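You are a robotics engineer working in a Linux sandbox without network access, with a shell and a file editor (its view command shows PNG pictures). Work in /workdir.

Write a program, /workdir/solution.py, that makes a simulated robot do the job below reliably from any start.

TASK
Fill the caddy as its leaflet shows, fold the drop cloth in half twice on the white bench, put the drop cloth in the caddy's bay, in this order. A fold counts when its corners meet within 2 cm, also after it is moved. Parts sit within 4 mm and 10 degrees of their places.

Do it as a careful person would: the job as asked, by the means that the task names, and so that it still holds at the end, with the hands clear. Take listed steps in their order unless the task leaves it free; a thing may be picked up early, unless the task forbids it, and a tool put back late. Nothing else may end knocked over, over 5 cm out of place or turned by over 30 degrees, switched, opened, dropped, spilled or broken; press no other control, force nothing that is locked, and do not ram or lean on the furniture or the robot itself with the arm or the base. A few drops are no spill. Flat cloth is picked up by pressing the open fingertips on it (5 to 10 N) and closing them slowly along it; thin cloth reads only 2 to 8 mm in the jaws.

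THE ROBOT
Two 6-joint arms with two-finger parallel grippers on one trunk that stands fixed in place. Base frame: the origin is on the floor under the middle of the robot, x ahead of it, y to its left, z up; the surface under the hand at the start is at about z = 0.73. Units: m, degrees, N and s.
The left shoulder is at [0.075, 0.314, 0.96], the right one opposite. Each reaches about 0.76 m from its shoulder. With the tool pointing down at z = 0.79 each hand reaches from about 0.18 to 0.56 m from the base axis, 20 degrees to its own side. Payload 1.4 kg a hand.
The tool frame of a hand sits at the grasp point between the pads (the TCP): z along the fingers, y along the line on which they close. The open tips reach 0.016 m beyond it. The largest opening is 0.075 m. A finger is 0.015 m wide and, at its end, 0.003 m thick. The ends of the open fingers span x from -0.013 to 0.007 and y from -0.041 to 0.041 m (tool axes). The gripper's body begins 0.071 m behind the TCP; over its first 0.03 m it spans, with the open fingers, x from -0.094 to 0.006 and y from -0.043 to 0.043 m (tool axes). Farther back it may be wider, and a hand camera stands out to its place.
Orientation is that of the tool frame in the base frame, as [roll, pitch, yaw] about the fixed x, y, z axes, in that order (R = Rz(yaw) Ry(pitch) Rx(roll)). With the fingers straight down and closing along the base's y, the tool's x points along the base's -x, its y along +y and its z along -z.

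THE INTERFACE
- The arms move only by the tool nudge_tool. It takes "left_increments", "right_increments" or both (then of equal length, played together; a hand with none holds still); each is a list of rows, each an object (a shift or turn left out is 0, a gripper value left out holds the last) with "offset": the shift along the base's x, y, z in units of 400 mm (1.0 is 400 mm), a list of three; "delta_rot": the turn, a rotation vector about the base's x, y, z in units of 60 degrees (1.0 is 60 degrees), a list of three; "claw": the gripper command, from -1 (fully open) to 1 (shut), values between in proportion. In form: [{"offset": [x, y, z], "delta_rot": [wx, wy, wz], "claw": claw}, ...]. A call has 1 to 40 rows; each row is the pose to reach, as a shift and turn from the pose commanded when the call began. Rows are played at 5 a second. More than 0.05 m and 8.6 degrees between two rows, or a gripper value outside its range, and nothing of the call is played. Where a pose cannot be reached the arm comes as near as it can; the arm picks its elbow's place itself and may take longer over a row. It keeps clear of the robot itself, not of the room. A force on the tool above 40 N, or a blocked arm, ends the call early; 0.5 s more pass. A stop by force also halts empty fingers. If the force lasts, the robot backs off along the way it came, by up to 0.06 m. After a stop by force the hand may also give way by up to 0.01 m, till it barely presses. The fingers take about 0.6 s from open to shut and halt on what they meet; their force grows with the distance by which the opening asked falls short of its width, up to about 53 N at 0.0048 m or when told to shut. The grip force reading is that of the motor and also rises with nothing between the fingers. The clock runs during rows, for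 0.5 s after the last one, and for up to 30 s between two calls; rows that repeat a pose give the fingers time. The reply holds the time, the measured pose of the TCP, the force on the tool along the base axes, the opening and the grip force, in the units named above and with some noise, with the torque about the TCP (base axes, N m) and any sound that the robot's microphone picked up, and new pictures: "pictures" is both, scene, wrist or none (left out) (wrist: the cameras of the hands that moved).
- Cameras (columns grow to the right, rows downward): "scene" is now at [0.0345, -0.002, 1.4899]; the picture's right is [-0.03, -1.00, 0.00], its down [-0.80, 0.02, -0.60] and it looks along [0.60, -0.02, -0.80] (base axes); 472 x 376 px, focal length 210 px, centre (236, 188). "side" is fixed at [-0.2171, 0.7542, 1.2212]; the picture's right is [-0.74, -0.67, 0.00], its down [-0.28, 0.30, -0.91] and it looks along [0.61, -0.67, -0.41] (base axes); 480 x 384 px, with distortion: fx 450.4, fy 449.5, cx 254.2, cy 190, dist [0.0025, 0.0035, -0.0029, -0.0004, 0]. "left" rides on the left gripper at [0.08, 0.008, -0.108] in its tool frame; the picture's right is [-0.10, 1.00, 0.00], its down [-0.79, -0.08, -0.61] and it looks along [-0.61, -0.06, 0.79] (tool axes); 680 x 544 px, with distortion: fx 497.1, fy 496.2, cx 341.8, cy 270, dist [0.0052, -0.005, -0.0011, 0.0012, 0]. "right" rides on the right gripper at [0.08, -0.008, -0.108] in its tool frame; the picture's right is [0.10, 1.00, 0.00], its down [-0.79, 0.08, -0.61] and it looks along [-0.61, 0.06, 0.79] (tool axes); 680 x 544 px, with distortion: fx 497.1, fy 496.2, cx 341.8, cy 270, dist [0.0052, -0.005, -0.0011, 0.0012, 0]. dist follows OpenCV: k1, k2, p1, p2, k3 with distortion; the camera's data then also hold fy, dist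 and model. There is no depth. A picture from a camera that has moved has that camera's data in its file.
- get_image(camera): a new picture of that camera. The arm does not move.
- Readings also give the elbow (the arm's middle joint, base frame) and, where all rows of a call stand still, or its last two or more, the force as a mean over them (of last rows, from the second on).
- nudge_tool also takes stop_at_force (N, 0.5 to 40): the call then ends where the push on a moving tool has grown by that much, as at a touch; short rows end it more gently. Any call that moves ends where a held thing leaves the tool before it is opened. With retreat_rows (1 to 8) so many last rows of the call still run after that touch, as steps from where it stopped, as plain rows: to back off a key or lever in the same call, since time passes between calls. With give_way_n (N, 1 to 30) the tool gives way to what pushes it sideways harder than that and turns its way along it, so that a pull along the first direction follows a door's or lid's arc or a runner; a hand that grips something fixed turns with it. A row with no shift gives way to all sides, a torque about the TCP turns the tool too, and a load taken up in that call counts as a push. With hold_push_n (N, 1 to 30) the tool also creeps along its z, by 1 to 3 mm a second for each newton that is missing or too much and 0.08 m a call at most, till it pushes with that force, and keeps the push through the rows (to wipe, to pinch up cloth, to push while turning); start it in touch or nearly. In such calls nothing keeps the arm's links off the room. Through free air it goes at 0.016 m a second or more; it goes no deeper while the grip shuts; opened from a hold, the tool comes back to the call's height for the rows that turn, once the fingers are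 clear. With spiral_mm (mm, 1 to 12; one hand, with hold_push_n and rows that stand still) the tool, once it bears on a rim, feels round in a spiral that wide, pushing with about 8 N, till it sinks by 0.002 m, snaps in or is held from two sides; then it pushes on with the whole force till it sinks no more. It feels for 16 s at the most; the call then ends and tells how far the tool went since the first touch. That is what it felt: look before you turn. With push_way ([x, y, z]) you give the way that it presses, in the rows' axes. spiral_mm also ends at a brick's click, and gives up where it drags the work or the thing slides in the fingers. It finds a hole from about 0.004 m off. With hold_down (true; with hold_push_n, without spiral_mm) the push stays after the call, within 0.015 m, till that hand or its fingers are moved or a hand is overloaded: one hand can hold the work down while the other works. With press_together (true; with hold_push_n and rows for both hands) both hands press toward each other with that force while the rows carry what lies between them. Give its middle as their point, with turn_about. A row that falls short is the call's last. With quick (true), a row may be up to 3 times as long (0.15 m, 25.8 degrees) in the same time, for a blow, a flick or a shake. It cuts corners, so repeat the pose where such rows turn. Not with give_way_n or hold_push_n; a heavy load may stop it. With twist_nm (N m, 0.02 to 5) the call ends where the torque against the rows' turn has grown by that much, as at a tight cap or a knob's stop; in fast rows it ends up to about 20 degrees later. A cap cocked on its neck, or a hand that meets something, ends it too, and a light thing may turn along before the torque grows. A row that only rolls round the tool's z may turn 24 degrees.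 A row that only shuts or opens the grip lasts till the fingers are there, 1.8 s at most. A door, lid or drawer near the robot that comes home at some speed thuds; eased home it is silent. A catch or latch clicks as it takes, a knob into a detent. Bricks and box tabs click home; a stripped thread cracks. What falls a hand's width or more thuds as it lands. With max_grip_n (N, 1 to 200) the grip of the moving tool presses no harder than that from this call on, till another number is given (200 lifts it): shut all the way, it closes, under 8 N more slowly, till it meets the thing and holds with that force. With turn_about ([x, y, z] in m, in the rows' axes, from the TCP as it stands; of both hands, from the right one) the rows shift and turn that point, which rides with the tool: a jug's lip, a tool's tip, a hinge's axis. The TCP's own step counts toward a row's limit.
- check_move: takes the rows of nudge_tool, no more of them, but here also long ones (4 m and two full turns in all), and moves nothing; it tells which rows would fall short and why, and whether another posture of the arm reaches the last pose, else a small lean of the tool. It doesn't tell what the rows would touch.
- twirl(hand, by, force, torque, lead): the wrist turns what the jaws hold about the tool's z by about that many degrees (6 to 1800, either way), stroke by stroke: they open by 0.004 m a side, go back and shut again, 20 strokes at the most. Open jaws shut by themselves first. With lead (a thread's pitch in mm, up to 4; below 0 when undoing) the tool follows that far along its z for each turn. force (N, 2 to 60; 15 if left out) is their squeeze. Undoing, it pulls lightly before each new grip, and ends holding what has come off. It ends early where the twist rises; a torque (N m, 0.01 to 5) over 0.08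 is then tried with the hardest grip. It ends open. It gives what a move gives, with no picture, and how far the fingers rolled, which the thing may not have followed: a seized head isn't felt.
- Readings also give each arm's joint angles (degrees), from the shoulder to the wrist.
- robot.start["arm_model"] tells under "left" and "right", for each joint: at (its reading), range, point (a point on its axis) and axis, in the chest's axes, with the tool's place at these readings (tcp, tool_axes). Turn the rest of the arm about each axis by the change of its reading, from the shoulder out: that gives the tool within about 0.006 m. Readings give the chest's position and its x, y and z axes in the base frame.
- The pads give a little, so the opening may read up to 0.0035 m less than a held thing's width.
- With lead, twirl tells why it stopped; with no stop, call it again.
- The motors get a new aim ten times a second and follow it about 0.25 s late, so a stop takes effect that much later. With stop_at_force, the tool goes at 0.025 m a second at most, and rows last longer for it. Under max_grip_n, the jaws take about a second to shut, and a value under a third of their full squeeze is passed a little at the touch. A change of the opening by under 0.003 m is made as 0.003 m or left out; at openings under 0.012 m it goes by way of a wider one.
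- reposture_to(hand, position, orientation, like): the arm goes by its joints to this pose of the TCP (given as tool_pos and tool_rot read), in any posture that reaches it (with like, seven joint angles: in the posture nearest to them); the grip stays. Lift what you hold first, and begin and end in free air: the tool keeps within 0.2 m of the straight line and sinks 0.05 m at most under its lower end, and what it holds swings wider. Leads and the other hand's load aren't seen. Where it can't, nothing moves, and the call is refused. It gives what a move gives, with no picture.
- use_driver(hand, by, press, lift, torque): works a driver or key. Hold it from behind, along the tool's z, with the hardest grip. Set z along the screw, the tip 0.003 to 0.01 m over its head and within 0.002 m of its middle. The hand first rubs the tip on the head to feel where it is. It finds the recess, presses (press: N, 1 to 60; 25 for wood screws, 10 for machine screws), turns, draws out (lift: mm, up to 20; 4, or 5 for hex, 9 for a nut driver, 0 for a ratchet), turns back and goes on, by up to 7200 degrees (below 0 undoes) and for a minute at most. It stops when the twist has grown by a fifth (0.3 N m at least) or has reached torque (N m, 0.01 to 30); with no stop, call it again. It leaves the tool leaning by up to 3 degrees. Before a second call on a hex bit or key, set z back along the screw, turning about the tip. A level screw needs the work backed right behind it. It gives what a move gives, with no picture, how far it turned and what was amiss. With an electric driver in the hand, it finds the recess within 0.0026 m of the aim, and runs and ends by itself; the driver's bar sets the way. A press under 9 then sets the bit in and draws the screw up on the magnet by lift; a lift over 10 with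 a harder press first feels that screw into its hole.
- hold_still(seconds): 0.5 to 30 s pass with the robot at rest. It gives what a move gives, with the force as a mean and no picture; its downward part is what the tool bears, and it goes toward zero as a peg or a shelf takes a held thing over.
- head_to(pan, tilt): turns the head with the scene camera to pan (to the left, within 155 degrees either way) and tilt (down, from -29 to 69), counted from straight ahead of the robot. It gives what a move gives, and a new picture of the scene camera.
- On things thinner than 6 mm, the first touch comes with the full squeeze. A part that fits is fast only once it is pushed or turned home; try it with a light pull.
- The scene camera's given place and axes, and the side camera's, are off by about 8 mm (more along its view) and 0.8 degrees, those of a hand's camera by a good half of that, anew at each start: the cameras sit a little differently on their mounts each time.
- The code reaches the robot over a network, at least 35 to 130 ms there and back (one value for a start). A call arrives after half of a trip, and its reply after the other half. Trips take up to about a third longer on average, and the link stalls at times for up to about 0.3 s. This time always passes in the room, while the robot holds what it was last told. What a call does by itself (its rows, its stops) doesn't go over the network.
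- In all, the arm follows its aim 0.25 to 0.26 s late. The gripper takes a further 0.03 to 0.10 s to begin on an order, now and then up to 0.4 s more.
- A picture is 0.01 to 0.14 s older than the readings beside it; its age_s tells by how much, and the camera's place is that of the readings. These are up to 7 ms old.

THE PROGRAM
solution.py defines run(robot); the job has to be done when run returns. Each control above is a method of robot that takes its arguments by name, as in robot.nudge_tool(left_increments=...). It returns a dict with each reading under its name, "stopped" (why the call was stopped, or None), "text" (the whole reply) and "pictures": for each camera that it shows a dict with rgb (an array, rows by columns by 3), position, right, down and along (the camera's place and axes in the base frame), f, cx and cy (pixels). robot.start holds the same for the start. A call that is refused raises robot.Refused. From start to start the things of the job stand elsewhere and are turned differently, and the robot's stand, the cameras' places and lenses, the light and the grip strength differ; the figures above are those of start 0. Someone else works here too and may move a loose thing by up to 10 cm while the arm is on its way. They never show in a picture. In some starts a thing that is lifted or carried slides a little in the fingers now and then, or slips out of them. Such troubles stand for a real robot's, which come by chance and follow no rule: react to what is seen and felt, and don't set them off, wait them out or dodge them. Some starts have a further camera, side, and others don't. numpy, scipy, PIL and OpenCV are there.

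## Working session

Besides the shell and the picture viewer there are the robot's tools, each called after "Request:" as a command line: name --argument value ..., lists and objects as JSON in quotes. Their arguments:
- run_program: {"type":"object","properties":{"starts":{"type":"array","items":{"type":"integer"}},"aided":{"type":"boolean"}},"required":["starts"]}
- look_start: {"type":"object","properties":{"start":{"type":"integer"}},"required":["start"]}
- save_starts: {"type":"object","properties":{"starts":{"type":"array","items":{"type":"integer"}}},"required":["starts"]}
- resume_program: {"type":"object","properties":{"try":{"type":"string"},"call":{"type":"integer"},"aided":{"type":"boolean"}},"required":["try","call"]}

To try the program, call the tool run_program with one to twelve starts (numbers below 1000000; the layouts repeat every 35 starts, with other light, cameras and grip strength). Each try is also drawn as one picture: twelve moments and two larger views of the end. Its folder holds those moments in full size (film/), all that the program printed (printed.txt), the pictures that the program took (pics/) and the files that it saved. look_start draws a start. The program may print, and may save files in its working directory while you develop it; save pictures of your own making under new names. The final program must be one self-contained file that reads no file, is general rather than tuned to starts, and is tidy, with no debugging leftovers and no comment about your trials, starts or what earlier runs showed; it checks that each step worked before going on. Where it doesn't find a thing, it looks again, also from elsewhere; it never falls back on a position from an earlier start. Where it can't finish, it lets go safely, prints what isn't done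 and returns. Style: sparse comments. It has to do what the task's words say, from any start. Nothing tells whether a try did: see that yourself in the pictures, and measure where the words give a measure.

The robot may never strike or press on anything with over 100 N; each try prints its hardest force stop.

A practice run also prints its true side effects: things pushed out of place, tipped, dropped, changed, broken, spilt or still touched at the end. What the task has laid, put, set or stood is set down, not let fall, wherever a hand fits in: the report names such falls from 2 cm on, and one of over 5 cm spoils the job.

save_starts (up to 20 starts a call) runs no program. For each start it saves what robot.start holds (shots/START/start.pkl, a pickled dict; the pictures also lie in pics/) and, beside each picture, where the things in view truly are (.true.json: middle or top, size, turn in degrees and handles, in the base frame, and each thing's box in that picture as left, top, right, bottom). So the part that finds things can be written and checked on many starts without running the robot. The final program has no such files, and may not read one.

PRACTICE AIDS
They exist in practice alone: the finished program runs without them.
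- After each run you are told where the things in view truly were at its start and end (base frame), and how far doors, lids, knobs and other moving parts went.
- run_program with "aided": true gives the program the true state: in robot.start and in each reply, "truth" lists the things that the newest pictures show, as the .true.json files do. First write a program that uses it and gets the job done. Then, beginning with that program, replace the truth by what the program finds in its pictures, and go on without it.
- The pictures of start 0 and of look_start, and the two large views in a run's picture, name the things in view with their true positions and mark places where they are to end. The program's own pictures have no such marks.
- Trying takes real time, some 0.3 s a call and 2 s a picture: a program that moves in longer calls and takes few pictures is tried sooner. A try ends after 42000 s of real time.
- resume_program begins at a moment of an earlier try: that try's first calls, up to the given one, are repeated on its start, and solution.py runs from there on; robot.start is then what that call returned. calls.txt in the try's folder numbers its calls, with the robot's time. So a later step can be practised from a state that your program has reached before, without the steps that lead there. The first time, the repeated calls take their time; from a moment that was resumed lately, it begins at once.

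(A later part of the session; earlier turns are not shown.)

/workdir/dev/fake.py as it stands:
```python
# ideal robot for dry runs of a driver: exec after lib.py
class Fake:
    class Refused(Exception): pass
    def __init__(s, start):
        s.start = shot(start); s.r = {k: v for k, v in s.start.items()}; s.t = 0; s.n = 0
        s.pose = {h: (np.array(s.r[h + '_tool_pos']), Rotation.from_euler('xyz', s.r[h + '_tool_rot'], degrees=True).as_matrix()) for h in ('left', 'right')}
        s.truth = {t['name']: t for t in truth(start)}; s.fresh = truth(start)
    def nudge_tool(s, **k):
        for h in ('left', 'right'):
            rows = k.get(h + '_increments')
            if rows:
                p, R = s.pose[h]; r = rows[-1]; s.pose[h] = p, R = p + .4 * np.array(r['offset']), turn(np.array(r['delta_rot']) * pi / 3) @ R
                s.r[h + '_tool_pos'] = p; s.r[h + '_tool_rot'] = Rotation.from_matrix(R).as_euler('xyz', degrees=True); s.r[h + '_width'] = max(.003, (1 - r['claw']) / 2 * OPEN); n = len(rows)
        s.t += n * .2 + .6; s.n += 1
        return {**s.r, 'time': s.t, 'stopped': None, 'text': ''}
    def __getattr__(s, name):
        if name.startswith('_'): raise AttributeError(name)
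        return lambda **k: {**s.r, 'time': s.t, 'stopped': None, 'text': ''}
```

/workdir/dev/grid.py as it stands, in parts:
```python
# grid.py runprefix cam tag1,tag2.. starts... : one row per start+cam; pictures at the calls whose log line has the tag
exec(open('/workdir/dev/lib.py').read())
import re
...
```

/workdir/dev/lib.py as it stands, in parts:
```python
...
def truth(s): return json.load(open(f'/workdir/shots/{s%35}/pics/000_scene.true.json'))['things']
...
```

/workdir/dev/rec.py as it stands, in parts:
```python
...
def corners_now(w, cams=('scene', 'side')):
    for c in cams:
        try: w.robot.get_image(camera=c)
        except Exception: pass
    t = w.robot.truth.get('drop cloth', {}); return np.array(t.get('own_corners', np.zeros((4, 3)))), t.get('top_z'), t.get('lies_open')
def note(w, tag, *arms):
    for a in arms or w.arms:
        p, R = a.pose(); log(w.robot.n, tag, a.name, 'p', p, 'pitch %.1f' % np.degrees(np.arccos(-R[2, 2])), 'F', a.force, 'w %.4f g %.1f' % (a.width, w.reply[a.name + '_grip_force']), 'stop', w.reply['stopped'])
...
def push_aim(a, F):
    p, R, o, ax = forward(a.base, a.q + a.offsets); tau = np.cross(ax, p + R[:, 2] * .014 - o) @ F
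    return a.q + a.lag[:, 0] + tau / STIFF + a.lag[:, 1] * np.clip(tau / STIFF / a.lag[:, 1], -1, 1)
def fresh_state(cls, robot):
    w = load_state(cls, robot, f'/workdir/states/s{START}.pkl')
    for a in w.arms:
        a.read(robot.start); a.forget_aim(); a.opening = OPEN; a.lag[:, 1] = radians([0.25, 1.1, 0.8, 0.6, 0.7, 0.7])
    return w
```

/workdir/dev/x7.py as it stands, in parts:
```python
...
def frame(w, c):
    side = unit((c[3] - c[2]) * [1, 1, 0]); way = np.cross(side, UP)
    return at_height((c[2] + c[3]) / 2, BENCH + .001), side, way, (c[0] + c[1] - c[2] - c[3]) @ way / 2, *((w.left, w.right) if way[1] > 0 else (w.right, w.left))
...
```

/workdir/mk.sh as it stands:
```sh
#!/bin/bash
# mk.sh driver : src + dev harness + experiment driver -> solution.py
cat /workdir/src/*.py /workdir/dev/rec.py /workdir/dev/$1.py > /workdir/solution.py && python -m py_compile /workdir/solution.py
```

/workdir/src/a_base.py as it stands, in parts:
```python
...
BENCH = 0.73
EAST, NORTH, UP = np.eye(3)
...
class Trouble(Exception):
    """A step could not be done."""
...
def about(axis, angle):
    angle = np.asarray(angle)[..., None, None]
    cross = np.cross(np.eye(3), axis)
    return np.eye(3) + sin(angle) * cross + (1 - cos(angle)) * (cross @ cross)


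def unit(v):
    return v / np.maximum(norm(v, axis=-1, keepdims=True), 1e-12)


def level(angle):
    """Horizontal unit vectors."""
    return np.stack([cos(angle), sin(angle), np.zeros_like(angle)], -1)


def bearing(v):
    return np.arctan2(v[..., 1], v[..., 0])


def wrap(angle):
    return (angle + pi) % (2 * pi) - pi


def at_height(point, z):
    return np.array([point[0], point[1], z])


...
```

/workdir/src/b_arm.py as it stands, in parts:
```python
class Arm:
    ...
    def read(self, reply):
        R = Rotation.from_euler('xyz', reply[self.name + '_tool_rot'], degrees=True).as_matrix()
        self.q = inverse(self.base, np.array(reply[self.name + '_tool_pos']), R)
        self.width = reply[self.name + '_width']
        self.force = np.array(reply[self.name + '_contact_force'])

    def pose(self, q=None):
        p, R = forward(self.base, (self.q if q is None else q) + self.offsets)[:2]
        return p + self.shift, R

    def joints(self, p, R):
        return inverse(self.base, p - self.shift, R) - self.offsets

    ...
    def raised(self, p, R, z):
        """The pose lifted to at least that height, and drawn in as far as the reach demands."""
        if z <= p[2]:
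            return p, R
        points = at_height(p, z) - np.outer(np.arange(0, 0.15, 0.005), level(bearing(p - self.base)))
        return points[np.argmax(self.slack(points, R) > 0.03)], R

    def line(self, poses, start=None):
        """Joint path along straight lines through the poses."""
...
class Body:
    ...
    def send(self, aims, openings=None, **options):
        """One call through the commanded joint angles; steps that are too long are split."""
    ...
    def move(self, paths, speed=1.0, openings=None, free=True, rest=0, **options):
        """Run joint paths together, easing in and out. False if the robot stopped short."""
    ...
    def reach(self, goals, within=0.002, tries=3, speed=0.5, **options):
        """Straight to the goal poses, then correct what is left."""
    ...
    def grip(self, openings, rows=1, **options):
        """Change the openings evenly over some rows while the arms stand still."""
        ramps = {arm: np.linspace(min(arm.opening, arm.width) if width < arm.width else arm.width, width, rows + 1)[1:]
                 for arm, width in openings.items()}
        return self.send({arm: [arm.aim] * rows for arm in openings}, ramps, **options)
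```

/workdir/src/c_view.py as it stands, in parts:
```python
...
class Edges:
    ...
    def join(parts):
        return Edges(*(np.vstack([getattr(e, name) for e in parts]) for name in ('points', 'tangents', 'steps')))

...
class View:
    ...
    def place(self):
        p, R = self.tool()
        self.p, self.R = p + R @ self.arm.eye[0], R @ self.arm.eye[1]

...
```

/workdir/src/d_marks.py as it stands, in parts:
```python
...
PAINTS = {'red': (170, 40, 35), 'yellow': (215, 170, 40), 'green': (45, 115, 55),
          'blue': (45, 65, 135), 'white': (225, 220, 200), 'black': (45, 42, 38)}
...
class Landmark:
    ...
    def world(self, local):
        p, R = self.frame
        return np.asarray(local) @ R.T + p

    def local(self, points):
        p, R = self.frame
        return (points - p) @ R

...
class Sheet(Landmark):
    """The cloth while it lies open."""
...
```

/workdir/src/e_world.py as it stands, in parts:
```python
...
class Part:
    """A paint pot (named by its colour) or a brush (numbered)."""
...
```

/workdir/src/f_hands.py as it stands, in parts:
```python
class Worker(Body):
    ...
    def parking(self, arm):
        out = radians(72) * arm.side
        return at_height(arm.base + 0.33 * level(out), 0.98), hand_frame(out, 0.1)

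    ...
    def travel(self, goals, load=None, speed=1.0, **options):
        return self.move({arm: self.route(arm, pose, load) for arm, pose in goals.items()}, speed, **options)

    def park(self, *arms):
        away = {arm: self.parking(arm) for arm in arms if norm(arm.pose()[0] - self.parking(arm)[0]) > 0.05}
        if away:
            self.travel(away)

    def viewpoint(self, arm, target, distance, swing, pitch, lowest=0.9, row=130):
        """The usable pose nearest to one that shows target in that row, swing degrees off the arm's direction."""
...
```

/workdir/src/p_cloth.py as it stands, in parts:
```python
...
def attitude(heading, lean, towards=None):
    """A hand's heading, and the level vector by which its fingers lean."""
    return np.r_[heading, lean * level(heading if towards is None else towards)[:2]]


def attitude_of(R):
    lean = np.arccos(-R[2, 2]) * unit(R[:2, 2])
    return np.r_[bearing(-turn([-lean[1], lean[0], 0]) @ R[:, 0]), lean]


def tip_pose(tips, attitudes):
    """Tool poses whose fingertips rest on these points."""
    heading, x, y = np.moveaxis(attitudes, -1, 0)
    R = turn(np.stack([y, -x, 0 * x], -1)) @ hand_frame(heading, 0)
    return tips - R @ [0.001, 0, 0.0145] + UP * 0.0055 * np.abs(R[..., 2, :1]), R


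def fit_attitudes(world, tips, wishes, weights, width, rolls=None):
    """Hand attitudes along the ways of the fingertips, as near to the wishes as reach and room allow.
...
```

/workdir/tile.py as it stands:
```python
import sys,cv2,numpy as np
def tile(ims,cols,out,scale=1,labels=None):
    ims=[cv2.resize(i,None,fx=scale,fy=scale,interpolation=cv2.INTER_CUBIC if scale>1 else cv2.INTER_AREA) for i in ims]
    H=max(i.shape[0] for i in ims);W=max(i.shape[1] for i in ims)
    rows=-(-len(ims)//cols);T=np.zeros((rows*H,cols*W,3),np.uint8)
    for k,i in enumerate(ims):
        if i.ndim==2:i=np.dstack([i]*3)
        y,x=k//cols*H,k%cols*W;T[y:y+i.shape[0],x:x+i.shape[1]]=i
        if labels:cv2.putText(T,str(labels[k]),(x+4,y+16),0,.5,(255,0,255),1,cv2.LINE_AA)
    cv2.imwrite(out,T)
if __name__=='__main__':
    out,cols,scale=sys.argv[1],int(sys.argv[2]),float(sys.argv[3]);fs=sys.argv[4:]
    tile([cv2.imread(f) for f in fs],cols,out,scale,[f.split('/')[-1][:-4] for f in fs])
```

```bash
cd /workdir && cat > dev/x8.py <<'EOF'
if 'Fake' not in globals(): Fake = int
def setup(robot):
    w = fresh_state(Worker, Recorder(robot)); oc = np.array(w.robot.truth['drop cloth']['own_corners'])
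    true = Sheet([*oc.mean(0)[:2], bearing(oc[3] + oc[2] - oc[0] - oc[1])]); sh = Sheet(w.world.sheet.place)
    w.mine = lambda p: sh.world(true.local(np.array(p)))
    for c in PAINTS:
        t = w.robot.truth.get(c + ' paint pot')
        if t and not isinstance(robot, Fake): w.world.parts[c] = Part(c, w.mine(t['centre']) - [0, 0, .022])
    return w
def show(w, tag, cams=('scene',)):
    c, top, op = corners_now(w, cams); log('   CLOTH', tag, w.robot.n, 't %.0f' % w.reply['time'], c.round(3).tolist(), top, op); return w.mine(c)
def plan(w, tips, wishes, *a, **k):
    t = time.time(); poses, lack = fit_attitudes(w.world, tips, wishes, *a, **k)
    dev = lambda R, wish: (lambda d: '%d/%d' % (np.degrees(wrap(d[0])), np.degrees(norm(d[1:]))))(attitude_of(R) - wish)
    log('   GAPS %.3f' % lack, ' | '.join(' '.join(dev(R[i], wishes[arm][i]) for i in ((-1,) if len(R) < 3 else (3, 6, 9, -1))) for arm, (p, R) in poses.items()))
    if lack > .012: raise Trouble('lack')
    return poses
class Nip:
    def __init__(s, a, point, heading, opening, lean, slide=np.zeros(3), tilt=0):
        radial = bearing(point - a.base); s.a, s.point, s.opening, s.slide = a, point, opening, slide
        s.heading = radial + wrap(heading - radial); s.wish = attitude(s.heading, radians(lean)); s.roll = np.sign(slide @ level(heading + pi / 2)) * radians(tilt)
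def pinch(w, nips, force=6, rows=6):
    arms = [n.a for n in nips]
    poses = plan(w, {n.a: n.point - np.outer([1, 0], n.slide) for n in nips}, {n.a: [n.wish] * 2 for n in nips}, [3, .5, .5], .04, {n.a: n.roll for n in nips})
    for n in nips: n.pose = tip_pose(n.point - n.slide, attitude_of(poses[n.a][1][1]))
    mid = np.mean([n.point for n in nips], 0)
    at = lambda dz, out=0: {n.a: n.a.raised(n.pose[0] + out * n.a.side * NORTH, n.pose[1], n.pose[0][2] + dz) for n in nips}
    w.travel(at(.05, .03 * (len(nips) - 1)), openings={n.a: n.opening for n in nips})
    w.reach(at(.015), tries=1); w.reach(at(.004), .0015, speed=.25, pictures='wrist'); note(w, 'over', *arms)
    log('   goal', [n.pose[0] for n in nips], [round(n.opening, 4) for n in nips])
    q0 = {a: a.aim for a in arms}
    w.move({a: a.line([(p - .004 * UP, R)]) for a, (p, R) in at(0).items()}, .15, free=False); note(w, 'touched', *arms)
    goal = {a: push_aim(a, -force * UP) for a in arms}
    w.send({a: list(np.linspace(a.aim, goal[a], 4)[1:]) for a in arms}); note(w, 'pressed', *arms)
    dq = {}
    for n in nips:
        p, R = n.a.pose(); dq[n.a] = n.a.joints(p + n.slide, R) - n.a.q
    t = np.arange(1, rows + 1) / rows
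    ok = w.send({a: list(goal[a] + np.outer(t, dq[a])) for a in arms}, {n.a: n.opening * (1 - t) for n in nips}); note(w, 'closed', *arms)
    if ok: w.send({a: list(np.linspace(a.aim, q0[a] + dq[a], 3)) for a in arms}, pictures='wrist')
    else: w.grip({a: 0 for a in arms}, 2, pictures='wrist')
    note(w, 'eased', *arms)
def tip_now(a): p, R = a.pose(); return p + R @ [.001, 0, .0145]
def drape(w, arms, hang, goal, way, spin, back=20, stretch=0, floor=BENCH, high=0, lead=.05, drag=.015, vary=False):
    tips = np.array([tip_now(a) for a in arms]); mid = tips.mean(0); offs = (tips - mid) * [1, 1, 0]; offs += unit(offs) * stretch / 2
    begin = goal - way * (hang + drag + .4 * lead); top = max(floor + hang + .028, high); bent = at_height(begin + way * lead, floor + hang - .018); end = at_height(goal, floor + .009)
    keys = [(at_height(mid, z), 0) for z in (mid[2], BENCH + .25 * hang, BENCH + .65 * hang, BENCH + hang + .028)]
    keys += [(at_height(mid + t * (begin - mid), top), t) for t in (.33, .66, 1)] + [(at_height(begin, floor + hang + .012), 1)]
    keys += [(bent + t * (end - bent), 1) for t in (0, .25, .5, .75, 1)]
    way_of = {a: np.array([c + about(UP, spin * t) @ off for c, t in keys]) for a, off in zip(arms, offs)}; wishes = {}
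    for a in arms:
        now = attitude_of(a.pose()[1]); now[0] = bearing(tip_now(a) - a.base) + wrap(now[0] - bearing(tip_now(a) - a.base))
        wishes[a] = np.array([[now[0] + spin * t, *((about(UP, spin * t) @ [*now[1:], 0])[:2] - radians(back) * way[:2] * np.clip((k - 8) / 4, 0, 1))] for k, (c, t) in enumerate(keys)])
    weights = np.full((len(keys), 3), .4); weights[:, 0] = .8; weights[0] = 10; weights[6:9] = 1.2, .8, .8
    poses = plan(w, way_of, wishes, weights, 0.); first = 1
    for last, speed in ((4, .5), (7, .5), (9, .25), (13, .4)):
        if last == 7 and vary:
            for more in (.008, -.008, 0):
                w.move({a: a.line([(p[3] + more / 2 * unit(off), R[3])]) for (a, (p, R)), off in zip(poses.items(), offs)}, .3); note(w, 'arc 5', *arms); show(w, 'arc', ('side',))
        w.move({a: a.line(list(zip(p[first:last], R[first:last]))) for a, (p, R) in poses.items()}, speed, rest=2 * (last == 7), pictures='both' if last != 9 else 'scene'); note(w, 'arc %d' % last, *arms); first = last
        show(w, 'arc', ('side',) if last != 13 else ('scene',))
        if last == 4 and min(a.width for a in arms) < .0007: raise Trouble('lost')
    w.grip({a: .024 for a in arms}, 2)
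    out = {a: (a.pose()[0] - .025 * a.pose()[1][:, 2] + .012 * way, a.pose()[1]) for a in arms}
    w.move({a: a.line([a.raised(*pose, pose[0][2] + dz) for dz in (.001, .05)]) for a, pose in out.items()}, .4, pictures='wrist')
def room(w):
    b = w.world.board.world([[x, y, 0] for x in (-.075, .075) for y in (-.145, .145)]); c = w.world.caddy.world([[x, y, 0] for x in (-.105, .105) for y in (-.188, .188)])
    return c[:, 1].max(), b[:, 1].min()
THETA = float(os.environ.get('THETA', 52)); CX = float(os.environ.get('CX', .405))
def fold1(w, size):
    sh = w.world.sheet; hx, hy = Sheet.HALF; ex, ey = sh.frame[1].T[:2]; w.park(*w.arms); low, high = room(w)
    C = np.array([max(CX, sh.place[0] - .075), np.clip(0, low + .18, high - .18), BENCH]); m = w.mirror = -1 if C[1] > 0 else 1; way = level(m * radians(THETA)); spin = m * radians(THETA) - sh.place[2]
    pinch(w, [Nip(a, sh.world([0, a.side * (hy - .016), .001]), bearing(-a.side * ey), size, 15) for a in w.arms]); show(w, 'pinched')
    drape(w, w.arms, hx - .012, C + way * .085, way, spin)
    c = show(w, 'FOLD1', ('side', 'scene')); log('   FOLD1 errors', size, [np.round([(p - q) @ way, (p - q) @ np.cross(UP, way), p[2] - q[2]], 3) for p, q in ((c[0], c[3]), (c[1], c[2]))], 'centre off', ((c.mean(0) + .1 * way - C) @ np.c_[way, np.cross(UP, way)]).round(3))
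    if isinstance(w.robot, Fake): c = np.array([C - .1 * way + s * hy * np.cross(UP, way) for s in (1, -1, -1, 1)]) + .003 * UP
    if max(norm(c[0] - c[3]), norm(c[1] - c[2])) > .045: raise Trouble('fold 1 too bad')
    for target in (-.08, .06):
        w.travel({a: w.viewpoint(a, C + target * way * a.side * m + a.side * .1 * np.cross(UP, way), .33, 0, 10, lowest=.88) if a.side * m * target < 0 else w.parking(a) for a in w.arms}, pictures='both'); show(w, 'look1', ())
    return c
def fold2(w, c, size, inside, force, stretch, away):
    side = unit((c[3] - c[2]) * [1, 1, 0]); way = np.cross(side, UP); mid = at_height((c[2] + c[3]) / 2, BENCH + .001); strip = (c[0] + c[1] - c[2] - c[3]) @ way / 2
    at_crest, at_open = (w.left, w.right) if way[1] > 0 else (w.right, w.left); m = w.mirror; w.park(*w.arms)
    pinch(w, [Nip(at_crest, mid + (.178 + strip / 2) * way + .002 * UP, bearing(-way), .05, 25), Nip(at_open, mid + (max(strip, 0) + inside) * way, bearing(way), size, 25)], force); show(w, 'pinched')
    low, high = room(w); C = np.array([max(.39, w.world.sheet.place[0] - .09), max(-.03, low + .14), BENCH]); way2 = level(m * radians(-10)) * away
    drape(w, [at_crest, at_open], .137, C + way2 * .06, way2, m * radians(80) - bearing(way), stretch=stretch, lead=.045, vary=True)
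    c = show(w, 'FOLD2', ('side', 'scene')); inward = level(m * radians(80)); log('   FOLD2 spread %.3f' % max(norm(p - q) for p in c for q in c), ((c - c.mean(0)) @ np.c_[way2, inward, UP] * 1000).round().tolist(), 'off', ((c.mean(0) - C) @ np.c_[way2, inward]).round(3))
    if isinstance(w.robot, Fake): c = np.array([C - .073 * way2 - .1 * inward] * 4)
    w.travel({w.left: w.viewpoint(w.left, c.mean(0) + .03 * way2 + .04 * inward, .3, 0, 10, lowest=.86), w.right: w.parking(w.right)}, pictures='both'); show(w, 'look2', ()); w.park(w.left)
    return c, way2, inward
def carry(w, c, along, inward, outside, inside, force):
    if max(norm(p - q) for p in c for q in c) > .05: raise Trouble('fold 2 too bad')
    a = w.right; corner = at_height(c.mean(0), BENCH + .002); cad = w.world.caddy; u = unit(.16 * along + .18 * inward)
    w.travel({a: w.viewpoint(a, corner + .03 * along + .04 * inward, .28, 0, 0, lowest=.84)}, pictures='wrist'); show(w, 'packet')
    bay = cad.world([0, .055, 0]); best = []; hang = .245 - (inside if outside > 0 else inside - .012)
    for way in np.outer([1, -1], cad.frame[1][:, 1]):
        for s in (1, -1):
            h0, h1 = bearing(-u) + s * pi / 2, bearing(way) + s * pi / 2; r0, r1 = bearing(corner - a.base), bearing(bay - a.base)
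            best.append((max(abs(wrap(h0 - r0)), abs(wrap(h1 - r1))) + 5 * max(0, norm((bay + .08 * way - a.base)[:2]) - .55), way, r0 + wrap(h0 - r0), r1 + wrap(h1 - r1)))
    _, way, h0, h1 = min(best, key=lambda b: b[0]); size = inside + outside
    n = Nip(a, corner + inside * u, h0, size, 0, u * size / 2, 2) if outside > 0 else Nip(a, corner + (inside - size / 2) * u, h0, size, 0)
    pinch(w, [n], force); show(w, 'pinched')
    w.move({a: a.line([(a.pose()[0] + .05 * UP, a.pose()[1])])}, .4, pictures='wrist'); show(w, 'lifted')
    drape(w, [a], hang, bay + way * (hang - .03) / 2, way, h1 - h0, 15, floor=BENCH + .008, high=BENCH + hang + .06, lead=.025, drag=0)
    c = show(w, 'BAY', ('side', 'scene')); log('   BAY spread %.3f' % max(norm(p - q) for p in c for q in c), outside, inside, cad.local(c).round(3).tolist())
    w.travel({a: w.viewpoint(a, bay, .3, 0, 0, lowest=.88)}, pictures='wrist'); show(w, 'end')
PLANS = {1: (.05, (.05, .012, 7, 0, 1), (.016, .045, 9)), 2: (.044, (.04, .012, 7, 0, -1), (-.015, .06, 12)),
         3: (.05, (.04, .010, 14, 0, 1), (.016, .035, 9)), 5: (.044, (.05, .012, 14, 0, -1), (-.02, .07, 18)),
         6: (.05, (.034, .012, 10, 0, -1), (.016, .055, 9)), 7: (.044, (.044, .018, 7, .004, 1), (-.012, .052, 12)),
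         9: (.05, (.044, .012, 10, .004, 1), (.016, .045, 14)), 12: (.04, (.05, .02, 10, 0, 1), (-.015, .07, 8)),
         13: (.05, (.04, .015, 7, .004, -1), (.016, .04, 9)), 16: (.04, (.06, .012, 7, 0, 1), (-.02, .06, 20))}
def run(robot):
    w = setup(robot); t0 = time.time(); w.robot.head_to(pan=0, tilt=60); P = PLANS[START]
    try: carry(w, *fold2(w, fold1(w, P[0]), *P[1]), *P[2])
    except Exception: log(traceback.format_exc()); print('ERR')
    log('real %.0f' % (time.time() - t0))
EOF
cat > dev/dry.py <<'EOF'
exec(open('/workdir/dev/lib.py').read()); exec(open('/workdir/dev/fake.py').read()); exec(open('/workdir/dev/rec.py').read()); exec(open('/workdir/dev/%s.py'%sys.argv[1]).read())
Recorder=lambda r:r
lines=[]
def log(*a): lines.append(' '.join(map(str,a)))
for START in [int(x) for x in sys.argv[2:]] or PLANS:
    lines.clear(); f=Fake(START); run(f); print(START,'t %.0f'%f.t, ' ## '.join(l[-200:].strip().replace('GAPS 0.0','').replace(', ',',') for l in lines if 'Trace' in l or 'GAPS' in l))
EOF
export OMP_NUM_THREADS=1; time python dev/dry.py x8
```

```text
1 t 136 00 0/0 | 0/0 ## 01 0/0 0/0 0/0 0/0 | -2/5 -10/12 -8/7 -2/31 ## 00 0/0 | 0/0 ## 00 -1/2 0/0 -1/2 -2/2 | 0/0 0/0 0/0 0/0 ## 00 0/1 ## 00 -2/3 -12/18 -2/5 -1/2
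2 t 138 00 0/0 | 0/0 ## 00 0/0 0/0 0/0 0/0 | -1/1 -10/10 -7/7 -1/28 ## 00 0/0 | 0/0 ## 00 -1/5 -1/4 -1/3 0/2 | 0/0 0/0 0/0 0/0 ## 00 0/0 ## 01 -11/6 -38/35 -16/21 -8/14
3 t 140 00 2/3 | 0/0 ## 01 -1/6 0/2 0/1 0/0 | 0/4 -14/16 -11/9 -7/30 ## 00 0/1 | 0/0 ## 01 -1/7 -1/3 -5/7 -21/16 | 0/0 0/0 0/0 0/0 ## 00 0/1 ## 00 0/3 0/6 0/3 0/2
5 t 136 00 0/0 | 0/0 ## 01 1/3 14/15 10/10 6/25 | -4/4 -1/1 0/0 0/0 ## 00 0/0 | 0/0 ## 00 0/3 0/1 0/0 0/0 | 0/0 0/0 0/0 0/0 ## 00 0/0 ## 01 -7/12 4/15 1/3 0/1
6 t 132 00 0/0 | 0/0 ## 01 0/3 0/1 0/0 0/0 | 0/4 -11/13 -8/6 -3/31 ## 00 0/3 | 0/0 ## 01 0/4 -2/5 -1/4 -1/3 | 0/0 0/0 0/0 0/0 ## 00 0/1 ## 01 0/5 5/15 6/9 12/17
7 t 142 00 2/15 | 0/0 ## 00 0/0 0/0 0/0 0/0 | -2/5 -12/14 -10/8 -6/33 ## 00 0/0 | 0/0 ## 00 0/2 0/1 0/1 -2/2 | 0/0 0/0 0/0 0/0 ## 00 0/0 ## 00 0/2 0/5 2/2 10/10
9 t 137 00 0/0 | 0/0 ## 00 0/3 0/1 0/0 0/0 | -2/4 -10/12 -8/7 -2/32 ## 00 0/0 | 0/0 ## 01 -2/6 0/3 0/4 -3/7 | 0/0 0/0 0/0 0/0 ## 00 0/1 ## 01 -4/4 -25/33 -8/7 -3/1
12 t 135 00 0/0 | 0/0 ## 00 0/0 0/0 0/0 0/0 | -4/6 -15/14 -10/15 -5/33 ## 00 0/0 | 0/0 ## 00 0/2 0/0 0/0 0/1 | 0/0 0/0 0/0 0/0 ## 00 0/0 ## 00 -4/2 -26/28 -4/7 -1/3
ERR
13 t 109 00 3/9 | 0/0 ## 01 1/4 15/16 9/11 4/17 | 0/2 0/0 0/0 0/0 ## 00 0/0 | 0/0 ## 00 3/6 4/5 1/2 0/1 | 0/0 0/0 0/0 0/0 ## 03 -30/21 ## vstack(path))
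           ~~~~~~~~~~~~^^^^^^^^^^^^^^^^^
  File "/workdir/src/b_arm.py",line 62,in checked
    raise Trouble(f'the {self.name} hand cannot reach')
Trouble: the right hand cannot reach
16 t 133 01 10/6 | 0/0 ## 01 0/0 0/0 0/0 -3/2 | 0/4 -14/16 -13/9 -7/33 ## 00 0/0 | 0/0 ## 01 0/1 0/1 -3/5 -5/1 | 0/0 0/0 0/0 0/0 ## 00 0/0 ## 00 0/3 -10/21 -3/9 -2/5
real	0m56.197s
user	0m55.658s
sys	0m0.448s
```

```bash
cd /workdir && sed -i 's/13: (.05, (.04, .015, 7, .004, -1)/13: (.05, (.04, .015, 7, .004, 1)/' dev/x8.py && export OMP_NUM_THREADS=1 && python dev/dry.py x8 13 && ./mk.sh x8
```

```text
13 t 136 00 3/9 | 0/0 ## 01 1/4 15/16 9/11 4/17 | 0/2 0/0 0/0 0/0 ## 00 0/0 | 0/0 ## 00 3/6 1/4 2/5 6/8 | 0/0 0/0 0/0 0/0 ## 00 0/3 ## 01 -6/15 5/12 0/1 0/2
```

Request:
run_program --starts '[1,2,3,5,6,7,9,12,13,16]' --aided true

```text
start 1: the program ran to its end; ended at 164 s after 82 calls; force stops 0; side effects: none; picture: runs/012_start1/film.png
truly, at the start (base frame, m): paint caddy middle [0.388, -0.405, 0.748], turned -81.0 degrees; red paint pot middle [0.282, 0.275, 0.764], turned -7.0 degrees; yellow paint pot middle [0.55, 0.272, 0.745], turned 87.0 degrees; green paint pot middle [0.23, 0.196, 0.764], turned 110.0 degrees; blue paint pot middle [0.359, 0.35, 0.752], turned -53.0 degrees; black paint pot middle [0.302, 0.342, 0.752], turned 129.0 degrees; stencil brush middle [0.475, 0.298, 0.791], turned -90.0 degrees; stencil brush middle [0.475, 0.246, 0.791], turned -90.0 degrees; stencil brush middle [0.475, 0.194, 0.791], turned -90.0 degrees; drop cloth middle [0.395, -0.02, 0.731], its own corners [[0.195, 0.127, 0.731], [0.197, -0.168, 0.731], [0.593, -0.166, 0.731], [0.593, 0.125, 0.731]], 99% lying open; white bench top [0.495, -0.27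, 0.73], turned -90.0 degrees; caddy's bay top [0.442, -0.397, 0.736], turned -81.0 degrees; brown project board middle [0.37, 0.245, 0.745], turned -90.0 degrees; paint caddy leaflet middle [0.714, -0.039, 0.863], turned -90.0 degrees
truly, at the end (base frame, m): paint caddy middle [0.388, -0.405, 0.748], turned -81.0 degrees; red paint pot middle [0.282, 0.275, 0.764], turned -7.0 degrees; yellow paint pot middle [0.55, 0.272, 0.745], turned 87.0 degrees; green paint pot middle [0.23, 0.196, 0.764], turned 110.0 degrees; blue paint pot middle [0.359, 0.35, 0.752], turned -53.0 degrees; black paint pot middle [0.302, 0.342, 0.752], turned 129.0 degrees; stencil brush middle [0.475, 0.298, 0.791], turned -90.0 degrees; stencil brush middle [0.475, 0.246, 0.791], turned -90.0 degrees; stencil brush middle [0.475, 0.194, 0.791], turned -90.0 degrees; drop cloth middle [0.456, -0.398, 0.748], its own corners [[0.328, -0.407, 0.744], [0.45, -0.453, 0.737], [0.334, -0.403, 0.737], [0.326, -0.403, 0.737]], 26% lying open; white bench top [0.495, -0.27, 0.73], turned -90.0 degrees; caddy's bay top [0.442, -0.397, 0.736], turned -81.0 degrees

start 2: the program ran to its end; ended at 126 s after 57 calls; force stops 0; side effects: none; picture: runs/012_start2/film.png
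truly, at the start (base frame, m): paint caddy middle [0.532, -0.352, 0.748], turned -73.0 degrees; red paint pot middle [0.638, 0.333, 0.745], turned 95.0 degrees; yellow paint pot middle [0.51, 0.31, 0.764], turned 71.0 degrees; green paint pot middle [0.354, 0.388, 0.745], turned 7.0 degrees; blue paint pot middle [0.295, 0.261, 0.752], turned -104.0 degrees; white paint pot middle [0.542, 0.205, 0.752], turned -159.0 degrees; black paint pot middle [0.552, 0.422, 0.752], turned 22.0 degrees; stencil brush middle [0.557, 0.351, 0.791], turned -84.0 degrees; stencil brush middle [0.563, 0.3, 0.791], turned -84.0 degrees; stencil brush middle [0.568, 0.248, 0.791], turned -84.0 degrees; drop cloth middle [0.445, 0.03, 0.731], its own corners [[0.245, 0.177, 0.731], [0.247, -0.118, 0.731], [0.643, -0.116, 0.731], [0.643, 0.175, 0.731]], 99% lying open; white bench top [0.545, -0.22, 0.73], turned -90.0 degrees; caddy's bay top [0.585, -0.336, 0.736], turned -73.0 degrees; brown project board middle [0.459, 0.288, 0.745], turned -84.0 degrees
truly, at the end (base frame, m): paint caddy middle [0.532, -0.352, 0.748], turned -73.0 degrees; red paint pot middle [0.638, 0.333, 0.745], turned 95.0 degrees; yellow paint pot middle [0.51, 0.31, 0.764], turned 71.0 degrees; green paint pot middle [0.354, 0.388, 0.745], turned 7.0 degrees; blue paint pot middle [0.295, 0.261, 0.752], turned -104.0 degrees; white paint pot middle [0.542, 0.205, 0.752], turned -159.0 degrees; black paint pot middle [0.552, 0.422, 0.752], turned 22.0 degrees; stencil brush middle [0.557, 0.351, 0.791], turned -84.0 degrees; stencil brush middle [0.563, 0.3, 0.791], turned -84.0 degrees; stencil brush middle [0.568, 0.248, 0.791], turned -84.0 degrees; drop cloth middle [0.395, -0.018, 0.742], its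 own corners [[0.41, -0.14, 0.731], [0.441, -0.134, 0.731], [0.459, -0.066, 0.735], [0.406, -0.022, 0.731]], 27% lying open; white bench top [0.545, -0.22, 0.73], turned -90.0 degrees; caddy's bay top [0.585, -0.336, 0.736], turned -73.0 degrees
ERR

start 3: the program ran to its end; ended at 95 s after 39 calls; force stops 0; side effects: drop cloth is still touched; picture: runs/012_start3/film.png
truly, at the start (base frame, m): paint caddy middle [0.483, -0.323, 0.748], turned 82.0 degrees; red paint pot middle [0.518, 0.361, 0.752], turned 51.0 degrees; yellow paint pot middle [0.646, 0.196, 0.752], turned -145.0 degrees; green paint pot middle [0.62, 0.272, 0.752], turned 55.0 degrees; blue paint pot middle [0.488, 0.179, 0.764], turned -91.0 degrees; white paint pot middle [0.393, 0.356, 0.745], turned 176.0 degrees; black paint pot middle [0.305, 0.362, 0.752], turned -56.0 degrees; stencil brush middle [0.543, 0.273, 0.791], turned -94.0 degrees; stencil brush middle [0.539, 0.221, 0.791], turned -94.0 degrees; stencil brush middle [0.535, 0.169, 0.791], turned -94.0 degrees; drop cloth middle [0.495, -0.02, 0.731], its own corners [[0.295, 0.127, 0.731], [0.297, -0.168, 0.731], [0.693, -0.166, 0.731], [0.693, 0.125, 0.731]], 99% lying open; white bench top [0.595, -0.27, 0.73], turned -90.0 degrees; caddy's bay top [0.428, -0.316, 0.736], turned 82.0 degrees; brown project board middle [0.434, 0.229, 0.745], turned -94.0 degrees
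truly, at the end (base frame, m): paint caddy middle [0.483, -0.323, 0.748], turned 82.0 degrees; red paint pot middle [0.518, 0.361, 0.752], turned 51.0 degrees; yellow paint pot middle [0.646, 0.196, 0.752], turned -145.0 degrees; green paint pot middle [0.62, 0.272, 0.752], turned 55.0 degrees; blue paint pot middle [0.488, 0.179, 0.764], turned -91.0 degrees; white paint pot middle [0.393, 0.356, 0.745], turned 176.0 degrees; black paint pot middle [0.305, 0.362, 0.752], turned -56.0 degrees; stencil brush middle [0.543, 0.273, 0.791], turned -94.0 degrees; stencil brush middle [0.539, 0.221, 0.791], turned -94.0 degrees; stencil brush middle [0.535, 0.169, 0.791], turned -94.0 degrees; drop cloth middle [0.406, -0.043, 0.776], its own corners [[0.363, -0.114, 0.746], [0.363, -0.114, 0.775], [0.503, -0.164, 0.731], [0.266, 0.006, 0.731]], 34% lying open; caddy's bay top [0.428, -0.316, 0.736], turned 82.0 degrees; brown project board middle [0.434, 0.229, 0.745], turned -94.0 degrees; paint caddy leaflet middle [0.819, 0.039, 0.863], turned -90.0 degrees
ERR

start 5: the program ran to its end; ended at 119 s after 55 calls; force stops 0; side effects: none; picture: runs/012_start5/film.png
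truly, at the start (base frame, m): paint caddy middle [0.509, -0.343, 0.748], turned 167.0 degrees; red paint pot middle [0.387, 0.524, 0.752], turned 116.0 degrees; yellow paint pot middle [0.31, 0.499, 0.752], turned -164.0 degrees; green paint pot middle [0.612, 0.471, 0.745], turned -72.0 degrees; blue paint pot middle [0.448, 0.435, 0.764], turned 38.0 degrees; white paint pot middle [0.331, 0.28, 0.753], turned -127.0 degrees; black paint pot middle [0.325, 0.405, 0.764], turned 84.0 degrees; stencil brush middle [0.535, 0.432, 0.791], turned -87.0 degrees; stencil brush middle [0.538, 0.38, 0.791], turned -87.0 degrees; stencil brush middle [0.541, 0.328, 0.791], turned -87.0 degrees; drop cloth middle [0.445, 0.13, 0.731], its own corners [[0.245, 0.277, 0.731], [0.247, -0.018, 0.731], [0.643, -0.016, 0.731], [0.643, 0.275, 0.731]], 99% lying open; white bench top [0.545, -0.12, 0.73], turned -90.0 degrees; brown project board middle [0.433, 0.375, 0.745], turned -87.0 degrees
truly, at the end (base frame, m): paint caddy middle [0.509, -0.343, 0.748], turned 167.0 degrees; red paint pot middle [0.387, 0.524, 0.752], turned 116.0 degrees; yellow paint pot middle [0.31, 0.499, 0.752], turned -164.0 degrees; green paint pot middle [0.612, 0.471, 0.745], turned -72.0 degrees; blue paint pot middle [0.448, 0.435, 0.764], turned 38.0 degrees; white paint pot middle [0.412, 0.282, 0.752], turned -73.0 degrees; black paint pot middle [0.325, 0.405, 0.764], turned 84.0 degrees; stencil brush middle [0.535, 0.432, 0.791], turned -87.0 degrees; stencil brush middle [0.538, 0.38, 0.791], turned -87.0 degrees; stencil brush middle [0.541, 0.328, 0.791], turned -87.0 degrees; drop cloth middle [0.398, -0.012, 0.739], its own corners [[0.43, 0.117, 0.731], [0.433, 0.103, 0.731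], [0.418, -0.028, 0.731], [0.512, 0.029, 0.731]], 31% lying open; white bench top [0.545, -0.12, 0.73], turned -90.0 degrees; caddy's bay top [0.497, -0.396, 0.736], turned 167.0 degrees
ERR

start 6: the program ran to its end; ended at 174 s after 81 calls; force stops 0; side effects: none; picture: runs/012_start6/film.png
truly, at the start (base frame, m): paint caddy middle [0.516, -0.459, 0.748], turned -179.0 degrees; red paint pot middle [0.415, 0.311, 0.764], turned 32.0 degrees; yellow paint pot middle [0.267, 0.342, 0.752], turned 85.0 degrees; green paint pot middle [0.601, 0.346, 0.752], turned 9.0 degrees; blue paint pot middle [0.332, 0.358, 0.752], turned 160.0 degrees; white paint pot middle [0.623, 0.158, 0.752], turned -1.0 degrees; black paint pot middle [0.503, 0.158, 0.752], turned -47.0 degrees; stencil brush middle [0.55, 0.302, 0.791], turned -90.0 degrees; stencil brush middle [0.55, 0.25, 0.791], turned -90.0 degrees; stencil brush middle [0.55, 0.198, 0.791], turned -90.0 degrees; drop cloth middle [0.495, -0.02, 0.731], its own corners [[0.295, 0.127, 0.731], [0.297, -0.168, 0.731], [0.693, -0.166, 0.731], [0.693, 0.125, 0.731]], 99% lying open; white bench top [0.595, -0.27, 0.73], turned -90.0 degrees; caddy's bay top [0.517, -0.514, 0.736], turned -179.0 degrees; brown project board middle [0.445, 0.25, 0.745], turned -90.0 degrees
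truly, at the end (base frame, m): paint caddy middle [0.516, -0.459, 0.748], turned -179.0 degrees; red paint pot middle [0.415, 0.311, 0.764], turned 32.0 degrees; yellow paint pot middle [0.267, 0.342, 0.752], turned 85.0 degrees; green paint pot middle [0.601, 0.346, 0.752], turned 9.0 degrees; blue paint pot middle [0.332, 0.358, 0.752], turned 160.0 degrees; white paint pot middle [0.623, 0.158, 0.752], turned -1.0 degrees; black paint pot middle [0.503, 0.158, 0.752], turned -47.0 degrees; stencil brush middle [0.55, 0.302, 0.791], turned -90.0 degrees; stencil brush middle [0.55, 0.25, 0.791], turned -90.0 degrees; stencil brush middle [0.55, 0.198, 0.791], turned -90.0 degrees; drop cloth middle [0.505, -0.504, 0.75], its own corners [[0.394, -0.409, 0.731], [0.504, -0.637, 0.737], [0.523, -0.638, 0.737], [0.527, -0.625, 0.737]], 31% lying open; white bench top [0.595, -0.27, 0.73], turned -90.0 degrees; caddy's bay top [0.517, -0.514, 0.736], turned -179.0 degrees

start 7: the program ran to its end; ended at 163 s after 82 calls; force stops 0; side effects: none; picture: runs/012_start7/film.png
truly, at the start (base frame, m): paint caddy middle [0.419, -0.316, 0.748], turned -94.0 degrees; red paint pot middle [0.333, 0.286, 0.764], turned 71.0 degrees; yellow paint pot middle [0.566, 0.276, 0.752], turned 147.0 degrees; green paint pot middle [0.38, 0.372, 0.752], turned 52.0 degrees; blue paint pot middle [0.483, 0.399, 0.752], turned -45.0 degrees; white paint pot middle [0.235, 0.415, 0.752], turned -143.0 degrees; black paint pot middle [0.268, 0.224, 0.764], turned -127.0 degrees; stencil brush middle [0.469, 0.334, 0.791], turned -85.0 degrees; stencil brush middle [0.474, 0.283, 0.791], turned -85.0 degrees; stencil brush middle [0.479, 0.231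, 0.791], turned -85.0 degrees; drop cloth middle [0.431, 0.046, 0.732], its own corners [[0.24, 0.199, 0.75], [0.226, -0.092, 0.731], [0.623, -0.109, 0.731], [0.635, 0.181, 0.731]], 100% lying open; white bench top [0.545, -0.22, 0.73], turned -90.0 degrees; caddy's bay top [0.474, -0.319, 0.736], turned -94.0 degrees; brown project board middle [0.369, 0.273, 0.745], turned -85.0 degrees
truly, at the end (base frame, m): paint caddy middle [0.419, -0.316, 0.748], turned -94.0 degrees; red paint pot middle [0.333, 0.286, 0.764], turned 71.0 degrees; yellow paint pot middle [0.566, 0.276, 0.752], turned 147.0 degrees; green paint pot middle [0.38, 0.372, 0.752], turned 52.0 degrees; blue paint pot middle [0.483, 0.399, 0.752], turned -45.0 degrees; white paint pot middle [0.235, 0.415, 0.752], turned -143.0 degrees; black paint pot middle [0.268, 0.224, 0.764], turned -127.0 degrees; stencil brush middle [0.469, 0.334, 0.791], turned -85.0 degrees; stencil brush middle [0.474, 0.283, 0.791], turned -85.0 degrees; stencil brush middle [0.479, 0.231, 0.791], turned -85.0 degrees; drop cloth middle [0.407, -0.213, 0.753], its own corners [[0.549, -0.326, 0.737], [0.35, -0.272, 0.76], [0.263, -0.134, 0.731], [0.269, -0.141, 0.747]], 33% lying open; white bench top [0.545, -0.22, 0.73], turned -90.0 degrees; caddy's bay top [0.474, -0.319, 0.736], turned -94.0 degrees

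start 9: the program ran to its end; ended at 159 s after 83 calls; force stops 0; side effects: none; picture: runs/012_start9/film.png
truly, at the start (base frame, m): paint caddy middle [0.49, -0.295, 0.748], turned -86.0 degrees; red paint pot middle [0.347, 0.365, 0.752], turned 75.0 degrees; yellow paint pot middle [0.593, 0.386, 0.752], turned -2.0 degrees; green paint pot middle [0.468, 0.301, 0.764], turned -62.0 degrees; blue paint pot middle [0.326, 0.205, 0.764], turned -33.0 degrees; white paint pot middle [0.629, 0.299, 0.752], turned -100.0 degrees; black paint pot middle [0.463, 0.361, 0.752], turned 148.0 degrees; stencil brush middle [0.55, 0.302, 0.791], turned -90.0 degrees; stencil brush middle [0.55, 0.25, 0.791], turned -90.0 degrees; stencil brush middle [0.55, 0.198, 0.791], turned -90.0 degrees; drop cloth middle [0.462, -0.002, 0.731], its own corners [[0.263, 0.145, 0.731], [0.264, -0.15, 0.731], [0.66, -0.148, 0.731], [0.66, 0.142, 0.731]], 99% lying open; white bench top [0.595, -0.27, 0.73], turned -90.0 degrees; caddy's bay top [0.544, -0.291, 0.736], turned -86.0 degrees; brown project board middle [0.445, 0.25, 0.745], turned -90.0 degrees
truly, at the end (base frame, m): paint caddy middle [0.49, -0.295, 0.748], turned -86.0 degrees; red paint pot middle [0.347, 0.365, 0.752], turned 75.0 degrees; yellow paint pot middle [0.593, 0.386, 0.752], turned -2.0 degrees; green paint pot middle [0.4, 0.257, 0.764], turned -62.0 degrees; blue paint pot middle [0.326, 0.205, 0.764], turned -33.0 degrees; white paint pot middle [0.629, 0.299, 0.752], turned -100.0 degrees; black paint pot middle [0.463, 0.361, 0.752], turned 148.0 degrees; stencil brush middle [0.55, 0.302, 0.791], turned -90.0 degrees; stencil brush middle [0.55, 0.25, 0.791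], turned -90.0 degrees; stencil brush middle [0.55, 0.198, 0.791], turned -90.0 degrees; drop cloth middle [0.558, -0.3, 0.747], its own corners [[0.423, -0.298, 0.748], [0.636, -0.357, 0.742], [0.436, -0.292, 0.737], [0.427, -0.291, 0.737]], 26% lying open; white bench top [0.595, -0.27, 0.73], turned -90.0 degrees; caddy's bay top [0.544, -0.291, 0.736], turned -86.0 degrees; paint caddy leaflet middle [0.826, -0.026, 0.863], turned -89.0 degrees

start 12: the program ran to its end; ended at 163 s after 82 calls; force stops 0; side effects: none; picture: runs/012_start12/film.png
truly, at the start (base frame, m): paint caddy middle [0.463, -0.342, 0.748], turned -95.0 degrees; red paint pot middle [0.3, 0.4, 0.752], turned 131.0 degrees; yellow paint pot middle [0.246, 0.281, 0.764], turned 99.0 degrees; green paint pot middle [0.268, 0.222, 0.764], turned -112.0 degrees; blue paint pot middle [0.575, 0.367, 0.752], turned 54.0 degrees; white paint pot middle [0.485, 0.413, 0.752], turned -81.0 degrees; black paint pot middle [0.553, 0.236, 0.752], turned -104.0 degrees; stencil brush middle [0.487, 0.341, 0.791], turned -87.0 degrees; stencil brush middle [0.49, 0.289, 0.791], turned -87.0 degrees; stencil brush middle [0.493, 0.237, 0.791], turned -87.0 degrees; drop cloth middle [0.445, 0.03, 0.731], its own corners [[0.245, 0.177, 0.731], [0.247, -0.118, 0.731], [0.643, -0.116, 0.731], [0.643, 0.175, 0.731]], 99% lying open; white bench top [0.545, -0.22, 0.73], turned -90.0 degrees; caddy's bay top [0.518, -0.347, 0.736], turned -95.0 degrees; brown project board middle [0.385, 0.283, 0.745], turned -87.0 degrees
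truly, at the end (base frame, m): paint caddy middle [0.463, -0.342, 0.748], turned -95.0 degrees; red paint pot middle [0.3, 0.4, 0.752], turned 131.0 degrees; yellow paint pot middle [0.246, 0.281, 0.764], turned 99.0 degrees; green paint pot middle [0.268, 0.222, 0.764], turned -112.0 degrees; blue paint pot middle [0.575, 0.367, 0.752], turned 54.0 degrees; white paint pot middle [0.485, 0.413, 0.752], turned -81.0 degrees; black paint pot middle [0.553, 0.236, 0.752], turned -104.0 degrees; stencil brush middle [0.487, 0.341, 0.791], turned -87.0 degrees; stencil brush middle [0.49, 0.289, 0.791], turned -87.0 degrees; stencil brush middle [0.493, 0.237, 0.791], turned -87.0 degrees; drop cloth middle [0.544, -0.364, 0.754], its own corners [[0.404, -0.335, 0.737], [0.605, -0.422, 0.737], [0.586, -0.422, 0.737], [0.462, -0.331, 0.737]], 27% lying open; white bench top [0.545, -0.22, 0.73], turned -90.0 degrees; caddy's bay top [0.518, -0.347, 0.736], turned -95.0 degrees

start 13: the program ran to its end; ended at 155 s after 83 calls; force stops 0; side effects: none; picture: runs/012_start13/film.png
truly, at the start (base frame, m): paint caddy middle [0.467, -0.285, 0.748], turned -172.0 degrees; red paint pot middle [0.314, 0.478, 0.752], turned 119.0 degrees; yellow paint pot middle [0.387, 0.371, 0.764], turned -169.0 degrees; green paint pot middle [0.574, 0.453, 0.752], turned -55.0 degrees; blue paint pot middle [0.566, 0.374, 0.752], turned -176.0 degrees; white paint pot middle [0.475, 0.53, 0.752], turned -91.0 degrees; black paint pot middle [0.427, 0.317, 0.764], turned -116.0 degrees; stencil brush middle [0.486, 0.424, 0.791], turned -94.0 degrees; stencil brush middle [0.483, 0.372, 0.791], turned -94.0 degrees; stencil brush middle [0.479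, 0.32, 0.791], turned -94.0 degrees; drop cloth middle [0.445, 0.13, 0.731], its own corners [[0.245, 0.277, 0.731], [0.247, -0.018, 0.731], [0.643, -0.016, 0.731], [0.643, 0.275, 0.731]], 99% lying open; white bench top [0.545, -0.12, 0.73], turned -90.0 degrees; caddy's bay top [0.474, -0.34, 0.736], turned -172.0 degrees; brown project board middle [0.378, 0.38, 0.745], turned -94.0 degrees
truly, at the end (base frame, m): paint caddy middle [0.467, -0.285, 0.748], turned -172.0 degrees; red paint pot middle [0.314, 0.478, 0.752], turned 119.0 degrees; yellow paint pot middle [0.387, 0.371, 0.764], turned -169.0 degrees; green paint pot middle [0.574, 0.453, 0.752], turned -55.0 degrees; blue paint pot middle [0.566, 0.374, 0.752], turned -176.0 degrees; white paint pot middle [0.475, 0.53, 0.752], turned -91.0 degrees; black paint pot middle [0.427, 0.317, 0.764], turned -116.0 degrees; stencil brush middle [0.486, 0.424, 0.791], turned -94.0 degrees; stencil brush middle [0.483, 0.372, 0.791], turned -94.0 degrees; stencil brush middle [0.479, 0.32, 0.791], turned -94.0 degrees; drop cloth middle [0.482, -0.348, 0.749], its own corners [[0.52, -0.35, 0.737], [0.472, -0.221, 0.742], [0.459, -0.218, 0.737], [0.451, -0.23, 0.737]], 27% lying open; white bench top [0.545, -0.12, 0.73], turned -90.0 degrees; caddy's bay top [0.474, -0.34, 0.736], turned -172.0 degrees; brown project board middle [0.378, 0.38, 0.745], turned -94.0 degrees

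start 16: the program ran to its end; ended at 148 s after 69 calls; force stops 0; side effects: none; picture: runs/012_start16/film.png
truly, at the start (base frame, m): paint caddy middle [0.483, -0.393, 0.748], turned 79.0 degrees; red paint pot middle [0.581, 0.352, 0.752], turned 19.0 degrees; yellow paint pot middle [0.272, 0.334, 0.752], turned 32.0 degrees; green paint pot middle [0.412, 0.368, 0.752], turned 144.0 degrees; blue paint pot middle [0.596, 0.193, 0.752], turned -18.0 degrees; white paint pot middle [0.401, 0.254, 0.764], turned 37.0 degrees; black paint pot middle [0.237, 0.202, 0.764], turned -17.0 degrees; stencil brush middle [0.474, 0.279, 0.791], turned -95.0 degrees; stencil brush middle [0.47, 0.227, 0.791], turned -95.0 degrees; stencil brush middle [0.466, 0.176, 0.791], turned -95.0 degrees; drop cloth middle [0.445, -0.02, 0.731], its own corners [[0.245, 0.127, 0.731], [0.247, -0.168, 0.731], [0.643, -0.166, 0.731], [0.643, 0.125, 0.731]], 99% lying open; white bench top [0.545, -0.27, 0.73], turned -90.0 degrees; caddy's bay top [0.429, -0.383, 0.736], turned 79.0 degrees; brown project board middle [0.365, 0.236, 0.745], turned -95.0 degrees
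truly, at the end (base frame, m): paint caddy middle [0.483, -0.393, 0.748], turned 79.0 degrees; red paint pot middle [0.581, 0.352, 0.752], turned 19.0 degrees; yellow paint pot middle [0.272, 0.334, 0.752], turned 32.0 degrees; green paint pot middle [0.412, 0.368, 0.752], turned 144.0 degrees; blue paint pot middle [0.596, 0.193, 0.752], turned -18.0 degrees; white paint pot middle [0.401, 0.254, 0.764], turned 37.0 degrees; black paint pot middle [0.237, 0.202, 0.764], turned -17.0 degrees; stencil brush middle [0.474, 0.279, 0.791], turned -95.0 degrees; stencil brush middle [0.47, 0.227, 0.791], turned -95.0 degrees; stencil brush middle [0.466, 0.176, 0.791], turned -95.0 degrees; drop cloth middle [0.37, -0.047, 0.735], its own corners [[0.288, -0.132, 0.736], [0.299, -0.117, 0.731], [0.288, -0.112, 0.731], [0.298, -0.124, 0.734]], 26% lying open; caddy's bay top [0.429, -0.383, 0.736], turned 79.0 degrees; brown project board middle [0.365, 0.236, 0.745], turned -95.0 degrees
ERR
```

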